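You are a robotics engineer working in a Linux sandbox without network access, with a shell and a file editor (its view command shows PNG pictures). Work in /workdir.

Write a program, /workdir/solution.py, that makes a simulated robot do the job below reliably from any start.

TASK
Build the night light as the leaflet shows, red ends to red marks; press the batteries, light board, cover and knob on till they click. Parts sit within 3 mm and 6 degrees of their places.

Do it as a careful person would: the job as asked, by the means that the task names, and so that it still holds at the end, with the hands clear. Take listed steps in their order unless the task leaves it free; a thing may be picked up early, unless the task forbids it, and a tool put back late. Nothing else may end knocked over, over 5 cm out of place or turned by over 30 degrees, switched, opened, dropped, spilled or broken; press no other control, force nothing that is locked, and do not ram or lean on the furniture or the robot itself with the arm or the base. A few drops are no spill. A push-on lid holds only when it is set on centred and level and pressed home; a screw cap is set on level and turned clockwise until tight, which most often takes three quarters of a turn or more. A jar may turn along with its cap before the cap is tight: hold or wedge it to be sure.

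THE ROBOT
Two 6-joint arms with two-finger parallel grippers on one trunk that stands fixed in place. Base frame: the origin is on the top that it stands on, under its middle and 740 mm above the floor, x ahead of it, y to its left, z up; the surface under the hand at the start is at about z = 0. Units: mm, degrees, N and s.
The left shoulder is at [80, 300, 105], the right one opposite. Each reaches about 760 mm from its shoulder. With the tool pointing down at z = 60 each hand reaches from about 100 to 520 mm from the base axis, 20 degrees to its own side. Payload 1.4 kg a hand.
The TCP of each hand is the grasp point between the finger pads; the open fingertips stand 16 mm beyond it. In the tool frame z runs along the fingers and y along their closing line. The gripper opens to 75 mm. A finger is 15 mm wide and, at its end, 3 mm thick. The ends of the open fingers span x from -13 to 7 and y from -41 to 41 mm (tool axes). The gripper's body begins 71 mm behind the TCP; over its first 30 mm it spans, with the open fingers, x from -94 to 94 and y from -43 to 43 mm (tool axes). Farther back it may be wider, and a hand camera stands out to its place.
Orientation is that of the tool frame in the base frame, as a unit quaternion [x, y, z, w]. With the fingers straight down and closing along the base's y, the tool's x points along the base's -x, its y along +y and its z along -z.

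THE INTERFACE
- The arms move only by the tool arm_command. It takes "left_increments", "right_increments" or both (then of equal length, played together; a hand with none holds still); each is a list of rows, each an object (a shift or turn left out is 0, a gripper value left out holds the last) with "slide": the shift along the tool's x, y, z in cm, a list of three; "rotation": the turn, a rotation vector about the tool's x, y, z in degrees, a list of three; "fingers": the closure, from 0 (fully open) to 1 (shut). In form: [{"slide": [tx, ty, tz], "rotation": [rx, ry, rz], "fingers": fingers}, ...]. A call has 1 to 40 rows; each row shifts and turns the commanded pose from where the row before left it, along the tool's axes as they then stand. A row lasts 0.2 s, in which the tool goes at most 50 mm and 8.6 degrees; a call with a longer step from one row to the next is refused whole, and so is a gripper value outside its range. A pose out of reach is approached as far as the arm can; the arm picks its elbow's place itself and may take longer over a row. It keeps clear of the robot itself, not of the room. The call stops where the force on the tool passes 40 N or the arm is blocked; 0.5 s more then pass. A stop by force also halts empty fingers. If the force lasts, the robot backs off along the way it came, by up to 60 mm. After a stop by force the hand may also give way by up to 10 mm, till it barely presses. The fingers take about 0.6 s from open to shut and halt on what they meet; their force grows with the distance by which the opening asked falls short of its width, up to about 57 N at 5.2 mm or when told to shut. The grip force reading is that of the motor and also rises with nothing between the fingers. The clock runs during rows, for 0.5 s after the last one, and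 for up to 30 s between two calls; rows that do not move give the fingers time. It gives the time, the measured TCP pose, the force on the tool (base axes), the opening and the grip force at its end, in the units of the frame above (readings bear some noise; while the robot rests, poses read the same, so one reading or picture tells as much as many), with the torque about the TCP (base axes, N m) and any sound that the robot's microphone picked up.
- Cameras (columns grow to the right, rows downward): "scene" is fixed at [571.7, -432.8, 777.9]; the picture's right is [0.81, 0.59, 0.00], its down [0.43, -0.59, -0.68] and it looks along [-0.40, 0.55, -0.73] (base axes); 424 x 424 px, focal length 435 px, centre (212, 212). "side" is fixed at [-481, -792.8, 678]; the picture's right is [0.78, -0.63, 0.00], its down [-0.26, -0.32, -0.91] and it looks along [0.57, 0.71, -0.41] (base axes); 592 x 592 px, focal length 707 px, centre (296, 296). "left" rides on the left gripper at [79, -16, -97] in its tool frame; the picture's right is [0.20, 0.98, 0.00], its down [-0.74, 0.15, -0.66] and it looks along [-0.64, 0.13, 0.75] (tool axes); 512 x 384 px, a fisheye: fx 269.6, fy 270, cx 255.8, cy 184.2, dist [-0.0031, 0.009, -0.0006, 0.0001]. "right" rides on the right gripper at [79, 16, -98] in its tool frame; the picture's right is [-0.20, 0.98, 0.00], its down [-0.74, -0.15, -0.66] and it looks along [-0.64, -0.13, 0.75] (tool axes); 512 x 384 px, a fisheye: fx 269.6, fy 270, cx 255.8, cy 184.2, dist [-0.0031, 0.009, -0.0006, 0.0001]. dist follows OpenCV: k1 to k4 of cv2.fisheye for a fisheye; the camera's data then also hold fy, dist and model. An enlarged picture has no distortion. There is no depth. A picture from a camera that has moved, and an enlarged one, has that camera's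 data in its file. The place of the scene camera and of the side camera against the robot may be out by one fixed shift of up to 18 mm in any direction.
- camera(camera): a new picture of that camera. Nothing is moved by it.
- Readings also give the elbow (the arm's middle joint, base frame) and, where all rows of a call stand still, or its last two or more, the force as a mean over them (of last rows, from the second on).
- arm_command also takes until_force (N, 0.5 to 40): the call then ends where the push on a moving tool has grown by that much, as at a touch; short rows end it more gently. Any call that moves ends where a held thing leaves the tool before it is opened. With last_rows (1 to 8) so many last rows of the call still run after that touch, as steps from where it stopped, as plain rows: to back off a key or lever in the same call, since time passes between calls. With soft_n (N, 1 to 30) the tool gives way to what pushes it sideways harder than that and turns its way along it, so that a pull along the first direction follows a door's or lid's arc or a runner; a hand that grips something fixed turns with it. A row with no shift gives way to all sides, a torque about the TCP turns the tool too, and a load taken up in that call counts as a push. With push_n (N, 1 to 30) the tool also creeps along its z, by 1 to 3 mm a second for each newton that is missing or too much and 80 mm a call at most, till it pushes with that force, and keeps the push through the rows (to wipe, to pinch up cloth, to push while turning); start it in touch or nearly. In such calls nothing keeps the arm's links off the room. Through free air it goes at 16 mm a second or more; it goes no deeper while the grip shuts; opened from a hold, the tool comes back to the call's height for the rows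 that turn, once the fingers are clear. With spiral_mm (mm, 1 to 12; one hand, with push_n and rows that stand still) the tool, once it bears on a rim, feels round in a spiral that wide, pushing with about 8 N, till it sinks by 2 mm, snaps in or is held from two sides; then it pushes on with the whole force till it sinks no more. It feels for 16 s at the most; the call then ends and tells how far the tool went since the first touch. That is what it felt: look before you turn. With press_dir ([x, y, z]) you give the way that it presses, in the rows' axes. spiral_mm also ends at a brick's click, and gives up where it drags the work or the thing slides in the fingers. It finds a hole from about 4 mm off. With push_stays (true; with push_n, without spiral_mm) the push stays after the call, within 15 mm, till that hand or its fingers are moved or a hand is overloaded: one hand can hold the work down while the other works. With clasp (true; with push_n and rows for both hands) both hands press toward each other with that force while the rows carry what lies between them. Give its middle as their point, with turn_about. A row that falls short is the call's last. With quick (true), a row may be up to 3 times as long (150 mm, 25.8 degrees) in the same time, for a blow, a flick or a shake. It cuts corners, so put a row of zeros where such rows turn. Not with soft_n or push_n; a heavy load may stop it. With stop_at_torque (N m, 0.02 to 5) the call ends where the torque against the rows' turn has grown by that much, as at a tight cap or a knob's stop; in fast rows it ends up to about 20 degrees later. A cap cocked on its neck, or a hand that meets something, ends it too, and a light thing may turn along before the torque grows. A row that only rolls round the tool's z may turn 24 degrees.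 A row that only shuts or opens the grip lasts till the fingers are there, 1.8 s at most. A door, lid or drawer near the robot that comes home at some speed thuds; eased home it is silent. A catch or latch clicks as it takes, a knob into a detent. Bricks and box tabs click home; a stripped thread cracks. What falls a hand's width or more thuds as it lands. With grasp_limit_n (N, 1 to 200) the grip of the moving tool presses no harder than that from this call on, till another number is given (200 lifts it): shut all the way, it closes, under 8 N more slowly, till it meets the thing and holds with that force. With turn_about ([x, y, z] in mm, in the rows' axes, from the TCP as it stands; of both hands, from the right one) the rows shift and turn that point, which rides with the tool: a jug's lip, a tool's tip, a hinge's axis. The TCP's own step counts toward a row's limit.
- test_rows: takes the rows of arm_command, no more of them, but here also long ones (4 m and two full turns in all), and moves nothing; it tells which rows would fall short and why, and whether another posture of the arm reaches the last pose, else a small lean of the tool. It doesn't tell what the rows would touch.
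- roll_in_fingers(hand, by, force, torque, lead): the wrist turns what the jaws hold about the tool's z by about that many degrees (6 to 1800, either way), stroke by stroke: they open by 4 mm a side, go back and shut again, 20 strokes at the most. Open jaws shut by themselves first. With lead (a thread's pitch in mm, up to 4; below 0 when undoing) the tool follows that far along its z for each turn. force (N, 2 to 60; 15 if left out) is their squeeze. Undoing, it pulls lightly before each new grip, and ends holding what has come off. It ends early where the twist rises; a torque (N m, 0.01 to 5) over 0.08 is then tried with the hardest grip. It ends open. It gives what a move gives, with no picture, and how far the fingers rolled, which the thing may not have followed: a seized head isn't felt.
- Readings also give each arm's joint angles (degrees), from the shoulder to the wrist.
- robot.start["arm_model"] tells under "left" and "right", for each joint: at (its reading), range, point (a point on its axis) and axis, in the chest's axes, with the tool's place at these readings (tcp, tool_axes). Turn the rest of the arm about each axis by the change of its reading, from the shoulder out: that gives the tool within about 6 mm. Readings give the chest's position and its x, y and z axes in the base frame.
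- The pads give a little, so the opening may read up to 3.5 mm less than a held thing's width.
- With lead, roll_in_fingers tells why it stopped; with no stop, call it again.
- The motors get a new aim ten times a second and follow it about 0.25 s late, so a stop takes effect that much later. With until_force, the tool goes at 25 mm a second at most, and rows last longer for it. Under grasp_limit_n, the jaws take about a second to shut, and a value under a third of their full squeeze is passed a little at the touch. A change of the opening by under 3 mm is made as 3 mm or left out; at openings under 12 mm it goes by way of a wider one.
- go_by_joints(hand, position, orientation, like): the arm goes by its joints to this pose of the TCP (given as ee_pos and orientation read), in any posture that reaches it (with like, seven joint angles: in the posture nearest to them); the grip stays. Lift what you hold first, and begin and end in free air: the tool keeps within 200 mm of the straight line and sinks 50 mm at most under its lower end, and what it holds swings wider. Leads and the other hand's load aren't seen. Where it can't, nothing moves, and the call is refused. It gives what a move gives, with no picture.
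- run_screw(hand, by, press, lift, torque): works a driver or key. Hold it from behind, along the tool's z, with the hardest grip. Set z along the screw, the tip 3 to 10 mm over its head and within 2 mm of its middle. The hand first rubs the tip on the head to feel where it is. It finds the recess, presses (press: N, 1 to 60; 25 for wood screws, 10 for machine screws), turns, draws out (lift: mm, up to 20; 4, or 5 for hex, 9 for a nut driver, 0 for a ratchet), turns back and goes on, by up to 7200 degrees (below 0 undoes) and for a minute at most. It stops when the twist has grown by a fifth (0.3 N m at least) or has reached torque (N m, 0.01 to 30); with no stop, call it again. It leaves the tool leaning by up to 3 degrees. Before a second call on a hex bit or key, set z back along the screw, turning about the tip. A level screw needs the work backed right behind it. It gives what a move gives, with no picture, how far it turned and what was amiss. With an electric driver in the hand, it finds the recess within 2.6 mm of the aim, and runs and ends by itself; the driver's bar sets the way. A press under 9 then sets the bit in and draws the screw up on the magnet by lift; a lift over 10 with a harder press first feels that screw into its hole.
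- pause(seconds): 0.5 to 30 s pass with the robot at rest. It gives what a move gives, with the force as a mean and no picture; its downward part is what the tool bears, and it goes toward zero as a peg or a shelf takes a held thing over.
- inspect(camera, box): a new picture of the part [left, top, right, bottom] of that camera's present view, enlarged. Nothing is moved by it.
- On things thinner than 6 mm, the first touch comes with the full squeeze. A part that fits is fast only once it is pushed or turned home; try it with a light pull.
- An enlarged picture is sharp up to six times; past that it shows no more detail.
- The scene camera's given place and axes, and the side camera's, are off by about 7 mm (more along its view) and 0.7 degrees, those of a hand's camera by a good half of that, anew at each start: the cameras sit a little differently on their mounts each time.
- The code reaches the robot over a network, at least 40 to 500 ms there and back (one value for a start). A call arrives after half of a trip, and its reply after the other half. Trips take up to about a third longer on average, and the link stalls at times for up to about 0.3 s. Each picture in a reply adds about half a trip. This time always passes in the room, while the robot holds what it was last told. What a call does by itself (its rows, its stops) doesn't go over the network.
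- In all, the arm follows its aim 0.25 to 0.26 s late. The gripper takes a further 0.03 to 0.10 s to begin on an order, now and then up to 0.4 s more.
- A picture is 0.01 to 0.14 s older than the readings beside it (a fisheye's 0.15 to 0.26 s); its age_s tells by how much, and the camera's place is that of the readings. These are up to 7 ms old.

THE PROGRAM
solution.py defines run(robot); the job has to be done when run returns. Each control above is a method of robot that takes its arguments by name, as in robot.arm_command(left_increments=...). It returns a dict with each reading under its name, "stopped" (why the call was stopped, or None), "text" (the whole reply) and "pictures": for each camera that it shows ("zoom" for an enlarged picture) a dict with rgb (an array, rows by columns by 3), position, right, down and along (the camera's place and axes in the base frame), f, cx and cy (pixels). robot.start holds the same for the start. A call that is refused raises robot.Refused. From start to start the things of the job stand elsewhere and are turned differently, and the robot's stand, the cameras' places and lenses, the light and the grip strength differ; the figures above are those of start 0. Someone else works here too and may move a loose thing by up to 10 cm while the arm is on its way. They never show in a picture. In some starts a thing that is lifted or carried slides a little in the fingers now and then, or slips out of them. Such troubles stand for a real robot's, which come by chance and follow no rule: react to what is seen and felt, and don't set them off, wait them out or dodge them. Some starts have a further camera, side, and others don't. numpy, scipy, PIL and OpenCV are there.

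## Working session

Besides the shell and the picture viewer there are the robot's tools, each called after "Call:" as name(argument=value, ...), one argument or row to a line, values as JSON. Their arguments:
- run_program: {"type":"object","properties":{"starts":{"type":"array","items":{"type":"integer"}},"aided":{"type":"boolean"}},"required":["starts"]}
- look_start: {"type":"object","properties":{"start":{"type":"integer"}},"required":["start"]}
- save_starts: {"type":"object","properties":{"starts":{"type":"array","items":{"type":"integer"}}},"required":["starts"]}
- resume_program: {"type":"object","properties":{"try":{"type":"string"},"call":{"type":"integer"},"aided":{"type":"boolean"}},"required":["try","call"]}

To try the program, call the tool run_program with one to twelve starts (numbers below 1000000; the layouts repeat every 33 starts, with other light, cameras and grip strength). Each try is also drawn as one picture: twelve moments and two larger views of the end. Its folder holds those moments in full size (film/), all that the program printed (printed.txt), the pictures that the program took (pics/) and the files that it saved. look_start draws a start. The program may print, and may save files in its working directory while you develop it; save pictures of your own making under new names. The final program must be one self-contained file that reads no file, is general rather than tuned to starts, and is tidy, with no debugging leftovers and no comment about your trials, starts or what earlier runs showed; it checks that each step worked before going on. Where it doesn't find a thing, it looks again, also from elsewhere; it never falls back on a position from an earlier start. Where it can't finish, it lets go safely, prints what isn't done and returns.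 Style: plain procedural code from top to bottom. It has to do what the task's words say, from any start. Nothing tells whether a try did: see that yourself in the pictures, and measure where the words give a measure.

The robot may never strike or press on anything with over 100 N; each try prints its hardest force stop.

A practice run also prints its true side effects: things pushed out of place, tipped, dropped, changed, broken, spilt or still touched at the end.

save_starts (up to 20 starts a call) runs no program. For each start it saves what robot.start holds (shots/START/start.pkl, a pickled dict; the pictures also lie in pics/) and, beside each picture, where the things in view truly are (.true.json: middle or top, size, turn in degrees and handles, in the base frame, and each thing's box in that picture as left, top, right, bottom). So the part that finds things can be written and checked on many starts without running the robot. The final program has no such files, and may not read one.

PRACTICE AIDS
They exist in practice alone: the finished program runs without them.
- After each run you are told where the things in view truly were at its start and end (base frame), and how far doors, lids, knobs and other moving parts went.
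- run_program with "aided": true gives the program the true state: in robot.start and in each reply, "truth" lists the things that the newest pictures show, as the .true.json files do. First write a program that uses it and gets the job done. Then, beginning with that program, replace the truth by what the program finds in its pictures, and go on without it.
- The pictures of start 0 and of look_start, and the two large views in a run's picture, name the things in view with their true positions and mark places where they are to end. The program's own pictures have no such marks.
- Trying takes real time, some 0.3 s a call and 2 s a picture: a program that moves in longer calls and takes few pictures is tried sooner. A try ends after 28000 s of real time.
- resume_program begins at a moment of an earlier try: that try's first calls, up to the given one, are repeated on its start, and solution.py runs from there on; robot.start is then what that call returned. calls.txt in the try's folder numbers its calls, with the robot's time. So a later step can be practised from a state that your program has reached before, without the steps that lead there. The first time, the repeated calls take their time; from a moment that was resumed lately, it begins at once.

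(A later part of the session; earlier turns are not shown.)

```bash
cd /workdir; wc -l lib/*.py devlib/*.py; cat build.sh
```

```text
  137 lib/10_geometry.py
  171 lib/20_models.py
  253 lib/30_vision.py
   75 lib/35_leaflet.py
   92 lib/40_belief.py
  110 lib/50_room.py
  123 lib/55_motion.py
  132 lib/57_looking.py
   75 lib/60_grips.py
   25 lib/90_run.py
   27 devlib/common.py
  102 devlib/exp1.py
   33 devlib/exp2.py
   94 devlib/exp3.py
   62 devlib/wrap.py
 1511 total
#!/bin/bash
# build.sh dev [extra.py]  |  build.sh final
cd /workdir
if [ "$1" = final ]; then cat lib/*.py | grep -v -E '^\s*(TRACE|SAY|KEEP)\(' | cat -s > /tmp/s.py; python3 - <<'PY'
import re
s=''.join(open(f).read() for f in sorted(__import__('glob').glob('/workdir/lib/*.py')))
s=re.sub(r'^[ ]*(TRACE|SAY|KEEP)\(.*\n','',s,flags=re.M)
open('/workdir/solution.py','w').write(s.rstrip()+'\n')
PY
else cat lib/*.py $2 devlib/wrap.py > solution.py; fi
python3 -m py_compile solution.py && wc -l solution.py
```

```bash
cd /workdir; cat lib/10_geometry.py lib/20_models.py
```

```text
"""Builds the night light: two batteries, light board, cover, knob and four panels go onto the lamp base.

All lengths are in mm. A pose is a 4 x 4 matrix; most functions also take stacks of poses.
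"""
import cv2
import numpy as np
from scipy.spatial import ConvexHull
from scipy.spatial.transform import Rotation

X, Y, Z = range(3)


# ---------------------------------------------------------------- poses

def shift(x=0.0, y=0.0, z=0.0):
    offset = np.stack(np.broadcast_arrays(x, y, z), -1)
    T = np.tile(np.eye(4), offset.shape[:-1] + (1, 1))
    T[..., :3, 3] = offset
    return T


def turn(axis, degrees):
    angle, i, j = np.radians(degrees), (axis + 1) % 3, (axis + 2) % 3
    T = np.tile(np.eye(4), np.shape(angle) + (1, 1))
    T[..., i, i] = T[..., j, j] = np.cos(angle)
    T[..., j, i], T[..., i, j] = np.sin(angle), -np.sin(angle)
    return T


def pose(axes, position):
    T = shift(*position)
    T[:3, :3] = axes
    return T


def inv(T):
    return np.linalg.inv(T)


def apply(T, points):
    return np.asarray(points, float) @ np.swapaxes(T[..., :3, :3], -1, -2) + (T[..., None, :3, 3] if T.ndim > 2 else T[:3, 3])


def nudge(step):
    """The pose that shifts by step[:3] and turns by the rotation vector step[3:] (degrees)."""
    step = np.asarray(step, float)
    T = shift(step[..., 0], step[..., 1], step[..., 2])
    T[..., :3, :3] = Rotation.from_rotvec(np.radians(step[..., 3:].reshape(-1, 3))).as_matrix().reshape(T.shape[:-2] + (3, 3))
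    return T


def gap(A, B):
    """The step, in A's axes, that nudges A to B."""
    D = inv(A) @ B
    spin = Rotation.from_matrix(D[..., :3, :3].reshape(-1, 3, 3)).as_rotvec().reshape(D.shape[:-2] + (3,))
    return np.concatenate([D[..., :3, 3], np.degrees(spin)], -1)


def length(v):
    return np.linalg.norm(v, axis=-1)


def spread(mm, degrees):
    """Covariance of a pose."""
    return np.diag(np.r_[np.broadcast_to(mm, 3), np.broadcast_to(degrees, 3)] ** 2.0)


def ramp(x, low, high):
    return np.clip((x - low) / (high - low), 0.0, 1.0)


# ---------------------------------------------------------------- the arms

SIDE = {"left": 1.0, "right": -1.0}
FOOT = {hand: shift(60, 300 * side, 105) for hand, side in SIDE.items()}
SHOULDER, UPPER, FORE, BEND, WRIST = 20.0, 264.0, 252.25, 13.75, 74.0
WRIST_TO_TCP = shift(44.0, 0, 166.3)
DOWN = turn(Y, 180)


def frames(q, hand):
    """Frames of the upper arm, forearm, wrist link, roll housing and tool at the joint angles q."""
    q = np.moveaxis(np.asarray(q, float), -1, 0)
    upper = FOOT[hand] @ turn(Z, q[0]) @ shift(SHOULDER) @ turn(Y, q[1])
    fore = upper @ shift(z=UPPER) @ turn(Y, q[2] - BEND)
    wrist = fore @ shift(z=FORE) @ turn(Y, q[3] + BEND)
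    housing = wrist @ shift(z=WRIST) @ turn(X, q[4])
    return upper, fore, wrist, housing, housing @ turn(Z, q[5]) @ WRIST_TO_TCP


def solve_joints(tool, hand):
    """Elbow-up joint angles for a tool pose; where the arm is too short, the elbow is straight."""
    W = inv(FOOT[hand]) @ tool @ inv(WRIST_TO_TCP)
    swing = np.degrees(np.arctan2(W[..., 1, 3], W[..., 0, 3]))
    M = turn(Z, -swing) @ W
    pitch = np.arctan2(-M[..., 0, 2], -M[..., 2, 2]) + np.pi
    r, z = M[..., 0, 3] - SHOULDER - WRIST * np.sin(pitch), M[..., 2, 3] - WRIST * np.cos(pitch)
    fold = np.arccos(np.clip((r * r + z * z - UPPER ** 2 - FORE ** 2) / (2 * UPPER * FORE), -1, 1))
    lift = np.arctan2(r, z) - np.arctan2(FORE * np.sin(fold), UPPER + FORE * np.cos(fold))
    tilt, roll = -np.arcsin(np.clip(M[..., 1, 2], -1, 1)), np.arctan2(M[..., 1, 0], M[..., 1, 1])
    lift, fold, pitch, tilt, roll = np.degrees([lift, fold, pitch, tilt, roll])
    return np.stack([swing, lift, fold + BEND, pitch - lift - fold - BEND, tilt, roll], -1)


def joint_room(q):
    """Degrees by which the joints stay inside their working ranges."""
    low, high = np.array([(-148, 148), (-88, 118), (24, 175), (-88, 88), (-80, 80), (-118, 118)]).T
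    return np.minimum(q - low, high - q).min(-1)


# An arm's errors: joint offsets, the pose of its foot, the sag of four joints, and what is left over at the tool.
ARM_SPREAD = np.r_[2, 2, 2, 3.5, 3, 3, 12, 8, 8, 1, 1.5, 0.3, 0.4, 0.4, 1.5, 1.5, 0.7, 0.7, 0.7, 0.22, 0.22, 0.22]
OFFSETS, STAND, SAG, LEFT_OVER = slice(0, 6), slice(6, 12), slice(12, 16), slice(16, 22)


def joint_errors(errors, q, hand):
    *links, tool = frames(q, hand)
    weight = tool[..., :3, :] @ [-35, 0, -90, 1]
    levers = [np.cross(link[..., :3, axis], weight - link[..., :3, 3])[..., 2] for link, axis in zip(links, (Y, Y, Y, X))]
    sag = -errors[..., SAG] * np.stack(levers, -1) / 300
    return errors[..., OFFSETS] + np.concatenate([0 * sag[..., :1], sag, 0 * sag[..., :1]], -1)


def true_frames(errors, q, hand):
    """Where the links and the tool truly are when the joints read q."""
    stand = FOOT[hand] @ nudge(errors[..., STAND]) @ inv(FOOT[hand])
    *links, tool = (stand @ link for link in frames(q + joint_errors(errors, q, hand), hand))
    return links + [tool @ nudge(errors[..., LEFT_OVER])]


def true_joints(errors, tool, hand):
    """What the joints must read for the tool to be truly at this pose."""
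    stand = FOOT[hand] @ nudge(errors[STAND]) @ inv(FOOT[hand])
    q = solve_joints(inv(stand) @ tool @ inv(nudge(errors[LEFT_OVER])), hand)
    return q - joint_errors(errors, q - errors[OFFSETS], hand)


# ---------------------------------------------------------------- shapes made of convex solids

# name: log(R/G), log(B/G) and log brightness against the grey table, and the spread of the hue in degrees
COLOURS = {
    "table": (0, 0, 0, 0), "dark": (0, 0, -1.2, 0), "white": (0, 0, 0.3, 0), "metal": (0, 0, -0.1, 0),
    "shade": (0, 0, -1.0, 0), "red": (0.9, -0.05, -0.7, 16), "orange": (0.6, -1.0, -0.5, 13),
    "wood": (0.16, -0.40, -0.1, 16), "yellow": (0.17, -0.8, -0.1, 14), "brown": (0.33, -0.30, -0.9, 14),
    "green": (-0.6, -0.6, -0.7, 14), "cell": (-0.5, -0.28, -0.8, 16), "blue": (-0.45, 0.52, -0.5, 20),
    "purple": (0.38, 0.62, -0.7, 22), "paper": (0, 0, 0.2, 0)}
NAMES = list(COLOURS)
TONES = np.array(list(COLOURS.values()), float)


def box(x, y, z):
    return np.array([(i, j, k) for i in x for j in y for k in z], float)


def drum(x, y, z, radius, sides=24):
    """An upright cylinder."""
    a = np.arange(sides) * 2 * np.pi / sides
    return np.array([(x + radius * np.cos(t), y + radius * np.sin(t), k) for k in z for t in a])


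def patch(x, y, z):
    """A printed mark on a level face."""
    return box(x, y, (z, z + 0.05))


def model_of(solids):
    """Planes and edges of a list of (corner points, colour name)."""
    planes, first, ends, normals, owner, count = [], [], [], [], [], 0
    for n, (points, _) in enumerate(solids):
        hull = ConvexHull(points)
        eq = hull.equations
        face = (np.abs(eq[:, None] - eq[None]).max(-1) < 1e-6).argmax(1)
        first.append(sum(map(len, planes)))
        planes.append(eq[np.unique(face)])
        for i, beside in enumerate(hull.neighbors):
            for k, j in enumerate(beside):
                if i < j and face[i] != face[j]:
                    ends.append(count + np.delete(hull.simplices[i], k))
                    normals.append((eq[i, :3], eq[j, :3]))
                    owner.append(n)
        count += len(points)
    return {"points": np.vstack([p for p, _ in solids]), "planes": np.vstack(planes).astype(np.float32),
            "first": np.array(first), "ends": np.array(ends), "normals": np.array(normals), "owner": np.array(owner),
            "colour": np.array([NAMES.index(c) for _, c in solids])}


# ---------------------------------------------------------------- the kit

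PANELS = {"wave": "blue", "hill": "green", "mountain": "purple", "sun": "orange"}
BATTERIES = ("first battery", "second battery")
SLOT_Y, RACK_Y, TAB = (2.5, 13.5, 24.5, 35.5), (-69, -23, 23, 69), 14.0
SHEET = shift(y=-96.5) @ turn(X, 62)


def base_solids():
    solids = [(box((-75, 75), (-50, 50), (0, 8)), "wood"),
              (np.vstack([box((-71.6, 71.6), (-46.6, 46.6), (8, 11)), box((-68.6, 68.6), (-43.6, 43.6), (14,))]), "dark"),
              (patch((-56.2, -48), (2.9, 35.1), 14), "red"),
              (drum(0, -28, (14, 28.5), 7.4, 12), "metal"), (drum(0, -28, (28.5, 52.5), 3, 12), "metal")]
    for side in (-1, 1):
        x = 40.1 * side
        solids += [(patch((-37.2, -26.9), (19 + 2.9 * side, 19 + 9.1 * side), 14), "yellow"),
                   (patch((x - 25.2, x - 16), (-11.7, -9.5), 14), "white"),
                   (patch((x + 16.1, x + 23.5), (-10, -7.3), 14), "red"), (patch((x + 18.5, x + 21.1), (-12.3, -4.9), 14), "red"),
                   (box((x + 25.8, x + 28.5), (-33.9, -22.1), (14, 28.7)), "red"),
                   (box((x - 25.8, x - 28.5), (-33.9, -22.1), (14, 28.7)), "metal"),
                   (box((-44.5, 44.5), (19 + 19 * side, 19 + 22.3 * side), (14, 17)), "dark"),
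                   (box((41 * side, 44.5 * side), (0, 38), (14, 17)), "dark")]
        solids += [(box((x + 18 * a, x + 24 * a), (-28 + 7.6 * b, -28 + 10 * b), (14, 24)), "dark")
                   for a in (-1, 1) for b in (-1, 1)]
    return solids


def cover_solids():
    slots = [(patch((-30.5, 30.5), (y - 2.45, y + 2.45), 43.2), "shade") for y in SLOT_Y]
    return [(box((-75, 75), (-50, 50), (0, 31.8)), "wood"), (box((-42, 42), (-5.7, 43.7), (31.8, 43.2)), "wood"),
            (drum(0, -28, (31.8, 31.85), 4.55, 12), "shade")] + slots


def board_solids():
    diodes = [(patch((x - 1.8, x + 1.8), (y - 1.85, y + 1.85), 14.3), "yellow")
              for x in -21 + 10.41 * np.arange(6) for y in (-7.77, 7.77)]
    return [(box((-40, 40), (-18, 18), (0, 14.25)), "white"), (patch((-37.8, -28.6), (-16.2, 16.2), 14.3), "red")] + diodes


def battery_solids():
    return [(drum(0, 0, ends, 7.1)[:, [2, 0, 1]], colour) for ends, colour in (((-25, 10.35), "cell"), ((10.35, 24.25), "red"))]


def knob_solids():
    return [(np.vstack([drum(0, 0, (0, 15), 10.9), drum(0, 0, (17,), 9.4)]), "dark")]


def panel_top(name, x):
    """Height of a panel's upper edge over the foot of its tab."""
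    x = np.abs(x)
    if name == "wave":
        return 45 + 4 * np.cos(2 * np.pi * x / 30)
    if name == "hill":
        return 64 - 9 * np.cos(2 * np.pi * x / 70)
    if name == "mountain":
        return np.interp(x, (0, 22, 38, 60), (100, 78, 90, 70))
    return np.where(x <= 42, 86 + np.sqrt(np.maximum(42 ** 2 - x ** 2, 0)), 80)


def slab(outline):
    return np.array([(x, y, z) for x, z in outline for y in (-2, 2)], float)


def panel_solids(name):
    if name == "sun":
        arc = np.linspace(0, np.pi, 19)
        pieces = [box((-60, 60), (-2, 2), (TAB, 80)), slab([(42, 70), *zip(42 * np.cos(arc), 86 + 42 * np.sin(arc)), (-42, 70)])]
    else:
        x = {"wave": np.linspace(-60, 60, 25), "hill": np.linspace(-60, 60, 19), "mountain": (-60, -38, -22, 0, 22, 38, 60)}[name]
        pieces = [slab([(a, TAB), (b, TAB), (a, panel_top(name, a)), (b, panel_top(name, b))]) for a, b in zip(x, x[1:])]
    return [(piece, PANELS[name]) for piece in [box((-30, 30), (-2, 2), (0, TAB))] + pieces]


def rack_solids():
    walls = [(box((-35, 35), (y + 2.5 * side, y + 8.5 * side), (6, 19)), "brown") for y in RACK_Y for side in (-1, 1)]
    return [(box((-35, 35), (-87, 87), (0, 6)), "brown")] + walls


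def rest_solids():
    return [(box((-32, 32), (-40, 40), (0, 3)), "brown")]


def leaflet_solids():
    return [(apply(SHEET, box((-210, 210), (0, 297), (-3, 0))), "paper")]


def hand_solids(opening):
    """The fingers and the gripper's body in the tool's frame."""
    sections = ((15.5, -4.7, 6.1, 0.1, 2.95), (2, -16.6, 6.15, 0, 5.25), (-13, -30.35, 6.55, 0.9, 7.9),
                (-46, -60.3, 6.2, 2.9, 22.05), (-58, -76.3, 6.2, 3.9, 26.5))
    solids = [(box((-94, 8), (-70, 70), (-92, -58)), "dark")]
    for side in (-1, 1):
        rings = [box((x0, x1), (side * (opening / 2 + y0), side * (opening / 2 + y1)), (z,)) for z, x0, x1, y0, y1 in sections]
        solids += [(np.vstack(pair), "dark") for pair in zip(rings, rings[1:])]
    return solids


MODELS = {name: model_of(solids) for name, solids in {
    "base": base_solids(), "cover": cover_solids(), "rack": rack_solids(), "board": board_solids(),
    **{name: battery_solids() for name in BATTERIES}, "knob": knob_solids(), "rest": rest_solids(),
    "leaflet": leaflet_solids(), **{name: panel_solids(name) for name in PANELS}}.items()}

# Plainer shapes, to keep clear of.
BULK = {name: model_of([(points, "dark") for points in solids]) for name, solids in {
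    "base": [box((-75, 75), (-50, 50), (0, 14)), box((-45, 45), (-3, 41), (0, 17)), box((-7, 7), (-35, -21), (0, 29)),
             box((-3, 3), (-31, -25), (0, 53))]
            + [box((x + 18 * a, x + 29 * a), (-38, -18), (0, 29)) for x in (-40, 40) for a in (-1, 1)],
    "cover": [box((-75, 75), (-50, 50), (0, 32)), box((-42, 42), (-5.7, 43.7), (0, 44))],
    "rack": [box((-35, 35), (-87, 87), (0, 19))], "board": [box((-40, 40), (-18, 18), (0, 14.3))],
    **{name: [drum(0, 0, (-25, 25), 7.3, 12)[:, [2, 0, 1]]] for name in BATTERIES}, "knob": [drum(0, 0, (0, 17), 11.2, 12)],
    "rest": [box((-32, 32), (-40, 40), (0, 3))] + [box((8 * a, 24 * a), (-32, 32), (0, 13)) for a in (-1, 1)],
    "leaflet": [np.vstack([box((-218, 218), (-105, 105), (0,)), box((-218, 218), (32, 55), (272,))])],
    "wave": [box((-60, 60), (-2, 2), (0, 49))], "hill": [box((-60, 60), (-2, 2), (0, 73))],
    "mountain": [slab([(-60, 0), (60, 0), (60, 70), (38, 90), (0, 100), (-38, 90), (-60, 70)])],
    "sun": [box((-60, 60), (-2, 2), (0, 80)), drum(0, 86, (-2, 2), 43, 12)[:, [0, 2, 1]]]}.items()}

# In the order of the leaflet: what each part goes onto, and its place there.
PLACES = {"first battery": ("base", shift(-40.1, -28, 27.6)), "second battery": ("base", shift(40.1, -28, 27.6)),
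          "board": ("base", shift(0, 19, 14)), "cover": ("base", shift(0, 0, 8)), "knob": ("cover", shift(0, -28, 33)),
          **{name: ("cover", shift(0, y, 43.2 - TAB)) for name, y in zip(PANELS, SLOT_Y)}}
```

```bash
cd /workdir; cat lib/30_vision.py; grep -v '^    "' lib/35_leaflet.py
```

```text
# ---------------------------------------------------------------- pictures

def log_colour(rgb):
    v = np.log(np.asarray(rgb, np.float32) + 6.0)
    return np.stack([v[..., 0] - v[..., 1], v[..., 2] - v[..., 1], v.mean(-1)], -1)


def table_tone(rgb):
    """Tone of the grey table: the commonest near-neutral colour among the brighter pixels."""
    f = log_colour(cv2.GaussianBlur(rgb, (0, 0), 1.5)[::3, ::3]).reshape(-1, 3)
    f = f[(np.hypot(f[:, 0] - 0.05, f[:, 1] + 0.05) < 0.27) & (f[:, 2] > 4.3)]
    if len(f) < 100:
        return np.array([0.03, -0.03, 5.0], np.float32)
    tone = np.median(f, 0)
    for _ in range(3):
        near = f[np.hypot(f[:, 0] - tone[0], f[:, 1] - tone[1]) < 0.06]
        tone = np.median(near, 0) if len(near) else tone
    return tone


def prepare(picture, usual=None):
    """A picture with its colours put relative to the table's; usual is the tone that this camera mostly shows."""
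    pic = dict(picture)
    rgb = np.ascontiguousarray(picture["rgb"])
    tone = table_tone(rgb)
    if usual is not None and (length(tone[:2] - usual[:2]) > 0.06 or abs(tone[2] - usual[2]) > 0.35):
        tone = usual
    smooth = cv2.GaussianBlur(rgb.astype(np.float32), (0, 0), 0.7)
    pic["tone"] = tone
    pic["feature"] = log_colour(smooth) - tone
    pic["balanced"] = smooth * np.exp(-np.array([tone[0], 0, tone[1]], np.float32) - tone[2])
    pic["size"], pic["open"] = np.array(rgb.shape[1::-1]), np.ones(rgb.shape[:2], np.float32)
    pic["camera"] = pose(np.array([picture["right"], picture["down"], picture["along"]]).T, picture["position"])
    return pic


def project(pic, P):
    """Pixel of points given in the camera's frame."""
    P = np.asarray(P, float)
    if pic.get("model") == "fisheye":
        r = np.hypot(P[..., 0], P[..., 1]) + 1e-9
        a = np.arctan2(r, P[..., 2])
        k = a * np.polyval(np.r_[pic["dist"][::-1], 1.0], np.minimum(a * a, 2.0)) / r
    else:
        k = 1.0 / np.maximum(P[..., 2], 1e-3)
    return np.stack([pic["cx"] + pic["f"] * k * P[..., 0], pic["cy"] + pic.get("fy", pic["f"]) * k * P[..., 1]], -1) - 0.5


def rays(pic, uv):
    """Unit directions of pixels in the camera's frame."""
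    m = (np.asarray(uv, float) + 0.5 - [pic["cx"], pic["cy"]]) / [pic["f"], pic.get("fy", pic["f"])]
    if pic.get("model") == "fisheye":
        r = np.hypot(m[..., 0], m[..., 1]) + 1e-9
        a = r
        for _ in range(3):
            a = r / np.polyval(np.r_[pic["dist"][::-1], 1.0], a * a)
        return np.concatenate([m * (np.sin(a) / r)[..., None], np.cos(a)[..., None]], -1)
    d = np.concatenate([m, np.ones(m.shape[:-1] + (1,))], -1)
    return d / length(d)[..., None]


def inside(pic, uv, border=0.0):
    return np.all((uv >= border) & (uv <= pic["size"] - 1 - border), -1)


def sample(image, uv):
    uv = uv.astype(np.float32)
    return cv2.remap(image, uv[..., 0], uv[..., 1], cv2.INTER_LINEAR, borderMode=cv2.BORDER_REPLICATE)


def likeness(feature, colour):
    """From 0 to 1: how much these pixels look like the colour with this number."""
    a, b, light = feature[..., 0], feature[..., 1], feature[..., 2]
    ra, rb, _, width = TONES[colour]
    strength, name = np.hypot(a, b), NAMES[colour]
    if width:
        off = np.degrees(np.arctan2(a * rb - b * ra, a * ra + b * rb))
        like = ramp(strength / np.hypot(ra, rb), 0.2, 0.6) * np.exp(-0.5 * (off / width) ** 2)
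        return like * ramp(strength, 1.05, 0.8) if name in ("wood", "brown") else like
    grey = ramp(strength, 0.3, 0.15)
    if name == "dark":
        return grey * ramp(light, -0.3, -0.9)
    if name == "shade":
        return ramp(light, -0.3, -0.9)
    if name in ("white", "paper"):
        return grey * ramp(light, -0.5, 0.15)
    return grey * ramp(light, -1.1, -0.6)


def colour_map(pic, colour, blur):
    key = ("map", colour, blur)
    if key not in pic:
        pic[key] = cv2.GaussianBlur(likeness(pic["feature"], colour).astype(np.float32), (0, 0), blur)
    return pic[key]


# ---------------------------------------------------------------- fitting a shape to a picture

def cast_rays(model, T, directions):
    """Distance to the model at pose T (camera frame) along each ray, and the solid that is met (-1: none)."""
    back = inv(T)
    planes = model["planes"]
    toward = (directions @ back[:3, :3].T).astype(np.float32) @ planes[:, :3].T
    toward[toward == 0] = 1e-9
    t = -(planes[:, :3] @ back[:3, 3].astype(np.float32) + planes[:, 3]) / toward
    enter = np.maximum.reduceat(np.where(toward < 0, t, -np.inf), model["first"], axis=1)
    leave = np.minimum.reduceat(np.where(toward > 0, t, np.inf), model["first"], axis=1)
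    enter[(enter > leave) | (enter < 0)] = np.inf
    distance = enter.min(1)
    return distance, np.where(np.isfinite(distance), enter.argmin(1), -1)


def colours_along(scene, directions):
    """Distance, model number and colour that each ray meets first in a list of (model, pose)."""
    distance = np.full(len(directions), np.inf)
    which, colour = np.full(len(directions), -1), np.zeros(len(directions), int)
    for n, (model, T) in enumerate(scene):
        d, solid = cast_rays(model, T, directions)
        nearer = d < distance
        distance[nearer], which[nearer], colour[nearer] = d[nearer], n, model["colour"][solid[nearer]]
    return distance, which, colour


def outline_samples(pic, model, T, others, spacing=7.0):
    """Points on the visible edges where the model's colour changes, with both colours and the edge's normal."""
    eye = inv(T)[:3, 3]
    A, B = model["points"][model["ends"]].transpose(1, 0, 2)
    facing = np.einsum("ijk,ik->ij", model["normals"], eye - A) > 0
    ahead = (apply(T, A)[:, 2] > 20) & (apply(T, B)[:, 2] > 20)
    edge = np.flatnonzero((facing[:, 0] != facing[:, 1]) & ahead)
    pixels = length(project(pic, apply(T, A[edge])) - project(pic, apply(T, B[edge])))
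    count = np.where(pixels > 2.5, np.clip(np.round(pixels / spacing), 1, 120), 0).astype(int)
    edge = np.repeat(edge, count)
    t = (np.arange(len(edge)) - np.repeat(np.cumsum(count) - count, count) + 0.5) / np.repeat(count, count)
    P = A[edge] + t[:, None] * (B - A)[edge]
    uv = project(pic, apply(T, P))
    keep = inside(pic, uv, 4)
    edge, t, P, uv = edge[keep], t[keep], P[keep], uv[keep]
    way = project(pic, apply(T, P + 1e-3 * (B - A)[edge])) - uv
    normal = way[:, ::-1] * [1, -1] / (length(way)[:, None] + 1e-12)
    outward = model["normals"][edge].sum(1)
    normal *= np.sign(np.sum((project(pic, apply(T, P + 0.01 * outward)) - uv) * normal, 1))[:, None]
    probes = rays(pic, uv[None] + np.array([-2.2, -0.3, 0.3, 2.2])[:, None, None] * normal).reshape(-1, 3)
    distance, which, colour = (v.reshape(4, -1) for v in colours_along([(model, T)] + list(others), probes))
    own, depth = model["colour"][model["owner"][edge]], length(apply(T, P))
    keep = (which[1] == 0) & (colour[0] == own) & (colour[1] == own) & (colour[2] != own) & (colour[2] == colour[3])
    keep &= (distance[1] > depth - 4.0) & (distance[2] > depth - 1.5) & (distance[3] > depth - 4.0)
    for side in (-7.0, 7.0):
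        keep &= colours_along(others, rays(pic, uv + side * normal))[0] > depth - 2.0
    return {"edge": edge[keep], "t": t[keep], "P": P[keep], "normal": normal[keep], "own": own[keep], "beyond": colour[2][keep]}


def find_edges(pic, samples, uv, reach):
    """Offset along each sample's normal to the best edge between its two colours, and how sure that is."""
    steps = np.arange(-reach - 3, reach + 4.0)
    line = uv[:, None] + steps[None, :, None] * samples["normal"][:, None]
    across = samples["normal"][:, None, ::-1] * [1.2, -1.2]
    rgb, feature = (sum(sample(pic[k], line + s * across) for s in (-1, 0, 1)) / 3 for k in ("balanced", "feature"))
    signal, score = np.zeros(line.shape[:2]), np.zeros((len(uv), len(steps) - 4))
    for own, beyond in set(zip(samples["own"], samples["beyond"])):
        m = (samples["own"] == own) & (samples["beyond"] == beyond)
        tinted = [(c, sign) for c, sign in ((own, 1), (beyond, -1)) if TONES[c, 3]]
        brighter = np.sign(TONES[own, 2] - TONES[beyond, 2])
        if not tinted or "shade" in (NAMES[own], NAMES[beyond]):
            signal[m] = brighter * rgb[m].mean(-1)
            light = brighter * feature[m][..., 2]
            score[m] = ramp(light[:, :-4] - light[:, 4:], 0.05, 0.4)
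            if NAMES[own] == "dark":
                score[m] *= ramp(np.hypot(feature[m][:, :-4, 0], feature[m][:, :-4, 1]), 0.45, 0.25)
            continue
        for c, sign in tinted:
            hue = np.exp([TONES[c, 0], 0, TONES[c, 1]])
            hue -= hue.mean()
            signal[m] += sign * rgb[m] @ (hue / length(hue))
            like = sign * likeness(feature[m], c)
            score[m] += ramp(like[:, :-4] - like[:, 4:], 0.05, 0.5) / len(tinted)
    slope = signal[:, 1:-3] - signal[:, 3:-1]
    left, mid, right = slope[:, :-2], slope[:, 1:-1], slope[:, 2:]
    peak = (mid >= left) & (mid > right) & (mid > 0.01)
    offset = steps[3:-3] + np.where(peak, 0.5 * (left - right) / np.minimum(left - 2 * mid + right, -1e-9), 0)
    sure = peak * score[:, 1:-1] * np.sqrt(np.maximum(mid, 0) / (mid.max(1, keepdims=True).clip(1e-6)))
    sure *= inside(pic, line[:, 3:-3], 2)
    best = (sure * np.exp(-0.5 * (offset / (0.7 * reach)) ** 2)).argmax(1)
    rows = np.arange(len(uv))
    return offset[rows, best], sure[rows, best]


def edge_slopes(pic, T, P, normal):
    """Pixels of the points, and how they move along their normals with each part of a nudge."""
    C = apply(T, P)
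    uv = project(pic, C)
    g = np.stack([np.sum((project(pic, C + 0.01 * axis) - uv) * normal, 1) / 0.01 for axis in T[:3, :3].T], 1)
    return uv, np.hstack([g, np.radians(np.cross(P, g))])


def fit_pose(pic, model, T, doubt, others=(), prior=None, reaches=(12, 12, 8, 5, 4, 3)):
    """Refine the model's pose T in the camera's frame by its edges. doubt is the covariance of the prior pose.

    Gives the pose, its covariance, the share of its edge points that were found, and their number."""
    prior = T if prior is None else prior
    known = inv(doubt)
    for n, reach in enumerate(reaches):
        if n % 2 == 0:
            samples = outline_samples(pic, model, T, others)
        if len(samples["P"]) < 8:
            return {"pose": prior, "doubt": doubt, "share": 0.0, "count": 0}
        uv, J = edge_slopes(pic, T, samples["P"], samples["normal"])
        offset, sure = find_edges(pic, samples, uv, reach)
        step, pull = np.zeros(6), gap(T, prior)
        for scale in (reach, 0.6 * reach, max(0.4 * reach, 1.5), max(0.4 * reach, 1.5)):
            weight = sure * np.maximum(1 - ((offset - J @ step) / (1.5 * scale)) ** 2, 0) ** 2
            weight *= min(1.0, 80.0 / (weight.sum() + 1e-9))
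            total = known + J.T @ (weight[:, None] * J)
            step = np.linalg.solve(total, known @ pull + J.T @ (weight * offset))
        T = T @ nudge(step)
        found = (sure > 0.2) & (np.abs(offset - J @ step) < 1.5)
    return {"pose": T, "doubt": inv(total), "share": float(found.mean()), "count": int(found.sum())}


def match_colours(pic, model, T, others, reach):
    """Slide the model's coloured patches over the picture by up to reach pixels: best score and moved pose."""
    uv = project(pic, apply(T, model["points"]))
    low, high = uv.min(0), uv.max(0)
    rim = 0.15 * max(high - low)
    low, high = np.maximum(low - rim, -reach), np.minimum(high + rim, pic["size"] + reach)
    if (high - low).min() < 4:
        return 0.0, T
    cell = max(1.0, np.sqrt(np.prod(high - low) / 1500))
    grid = np.stack(np.meshgrid(np.arange(low[0], high[0], cell), np.arange(low[1], high[1], cell)), -1)
    _, solid = cast_rays(model, T, rays(pic, grid).reshape(-1, 3))
    label = np.where(solid >= 0, model["colour"][solid], -1).reshape(grid.shape[:2])
    n = int(np.ceil(reach / cell))
    wide = np.stack(np.meshgrid(*(low[k] + cell * np.arange(-n, label.shape[1 - k] + n) for k in (0, 1))), -1)
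    behind = colours_along(others, rays(pic, wide).reshape(-1, 3))[0] > length(apply(T, model["points"])).min()
    seen = (inside(pic, wide) & behind.reshape(wide.shape[:2])).astype(np.float32)
    score, shares = np.zeros((2 * n + 1, 2 * n + 1)), 0.0
    for colour in np.unique(label[label >= 0]):
        area = (label == colour).astype(np.float32)
        ring = cv2.dilate(area, np.ones((7, 7))) - area
        like = sample(colour_map(pic, colour, round(0.5 * cell + 0.5)), wide) * seen
        means = [cv2.matchTemplate(like, m, cv2.TM_CCORR) / (cv2.matchTemplate(seen, m, cv2.TM_CCORR) + 0.25 * m.sum() + 1)
                 for m in (area, ring)]
        share = min(area.sum(), 25.0) * (1.0 if TONES[colour, 3] or NAMES[colour] == "dark" else 0.3)
        score += 1.25 * share * (means[0] - means[1])
        shares += share
    if not shares:
        return 0.0, T
    v, u = np.unravel_index(score.argmax(), score.shape)
    middle = (low + high) / 2
    a, b = rays(pic, middle), rays(pic, middle + cell * np.array([u - n, v - n]))
    return float(score.max() / shares), nudge(np.r_[0, 0, 0, np.degrees(np.cross(a, b))]) @ T


# ---------------------------------------------------------------- the leaflet, which stands in the arms' way

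LEAFLET_FACE = """
..............................
.:::::...:::..................
......:::....:::.....::.....:.
..............................
..++:....++:.....:::....WWWw..
.+#+###::+++++:.:+++:..wWWWWw.
.:++##+.::++++.:+++++:.:++W+:.
.....:......:.....:::....:::..
......:::.....::.....::.....:.
......::.............:......:.
..ww:.....+b:....+gg.....pp...
.ww++www..:++....:++.....++...
.wwwwwww.wwwww...w::w...w:::..
.wwwwwww..:ww....:ww....:ww...
.:....w:...........::.:.......
......:w....:ow.....wwwwwwww..
...wo.......#p+.....wWWWoWWw..
...:o:.....:bb#.....ww++++Ww..
...:+:.....WW++w....wWWWWWWw..
...www.....wWWW.....wWWWWWWw..
..............................""".split()
INKS = {".": (0, 0, -0.05), ":": (0, 0, -0.34), "+": (0.04, -0.03, -0.73), "#": (0, 0, -1.14), "w": (0.07, -0.11, -0.32),
        "W": (0.16, -0.24, -0.66), "b": (-0.15, 0.2, -1), "g": (-0.19, -0.18, -0.74), "p": (0.12, 0.21, -0.96), "o": (0.32, -0.15, -0.79)}


def leaflet_match(pic, poses, columns, blur):
    stress = np.float32([2.5, 2.5, 1])
    face = np.float32([[INKS[c] for c in row] for row in LEAFLET_FACE]) * stress
    face = cv2.resize(face, (columns, round(0.7 * columns)), interpolation=cv2.INTER_AREA)
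    x, y = np.meshgrid(*((np.arange(n) + 0.5) / n for n in face.shape[1::-1]))
    points, face = apply(SHEET, np.stack([420 * x - 210, 297 - 297 * y, 0 * x], -1).reshape(-1, 3)), face.reshape(-1, 3)
    if ("ink", blur) not in pic:
        ink = pic["feature"] * stress
        ink[..., 2] -= cv2.blur(cv2.morphologyEx(ink[..., 2], cv2.MORPH_CLOSE, np.ones((41, 41))), (21, 21))
        pic["ink", blur] = cv2.GaussianBlur(ink, (0, 0), blur)
    scores = []
    for part in np.array_split(poses, len(poses) // 4000 + 1):
        uv = project(pic, apply(part, points))
        seen = (inside(pic, uv) * sample(pic["open"], uv))[..., None].astype(np.float32)
        count = seen.sum(1, keepdims=True) + 1e-3
        a, b = (seen * (v - (seen * v).sum(1, keepdims=True) / count) for v in (sample(pic["ink", blur], uv), face))
        match = (a * b).sum((1, 2)) / np.sqrt(((a * a).sum((1, 2)) + 0.01 * count[:, 0, 0]) * (b * b).sum((1, 2)) + 1e-6)
        scores.append(match * ramp(count[:, 0, 0] / len(points), -0.1, 0.45))
    return np.concatenate(scores)


def refine_leaflet(pic, T, mm, degrees, random):
    steps, size = np.zeros((1, 6)), np.array([mm, mm, 0.5 * mm, 0.3 * degrees, 0.3 * degrees, degrees])
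    for n in range(12):
        steps = np.vstack([steps[:1], steps[random.integers(len(steps), size=200)] + random.normal(0, 1, (200, 6)) * size * 0.72 ** n])
        scores = leaflet_match(pic, T @ nudge(steps), *((15, 4.0) if n < 3 else (30, 1.8)))
        steps = steps[np.argsort(0.004 * length(steps / size) ** 2 - scores)[:12]]
    return T @ nudge(steps[0]), float(scores.max())


def spot_leaflet(pic, camera, random):
    x, y, facing = (v.ravel() for v in np.meshgrid(np.arange(240, 900, 20), np.arange(-660, 661, 20), np.arange(-72, 73, 8)))
    poses = inv(camera) @ shift(x, y) @ turn(Z, np.degrees(np.arctan2(y, x)) - 90 + facing)
    poses = poses[inside(pic, project(pic, apply(poses @ SHEET, [(0, 120, 0)])[:, 0]), -40)]
    if not len(poses):
        return np.eye(4), 0.0
    scores, found = leaflet_match(pic, poses, 15, 4.0), []
    for _ in range(4):
        T = poses[scores.argmax()]
        found.append(refine_leaflet(pic, T, 14.0, 5.0, random))
        scores[length(poses[:, :3, 3] - T[:3, 3]) < 50] = -1
    return max(found, key=lambda match: match[1])
```

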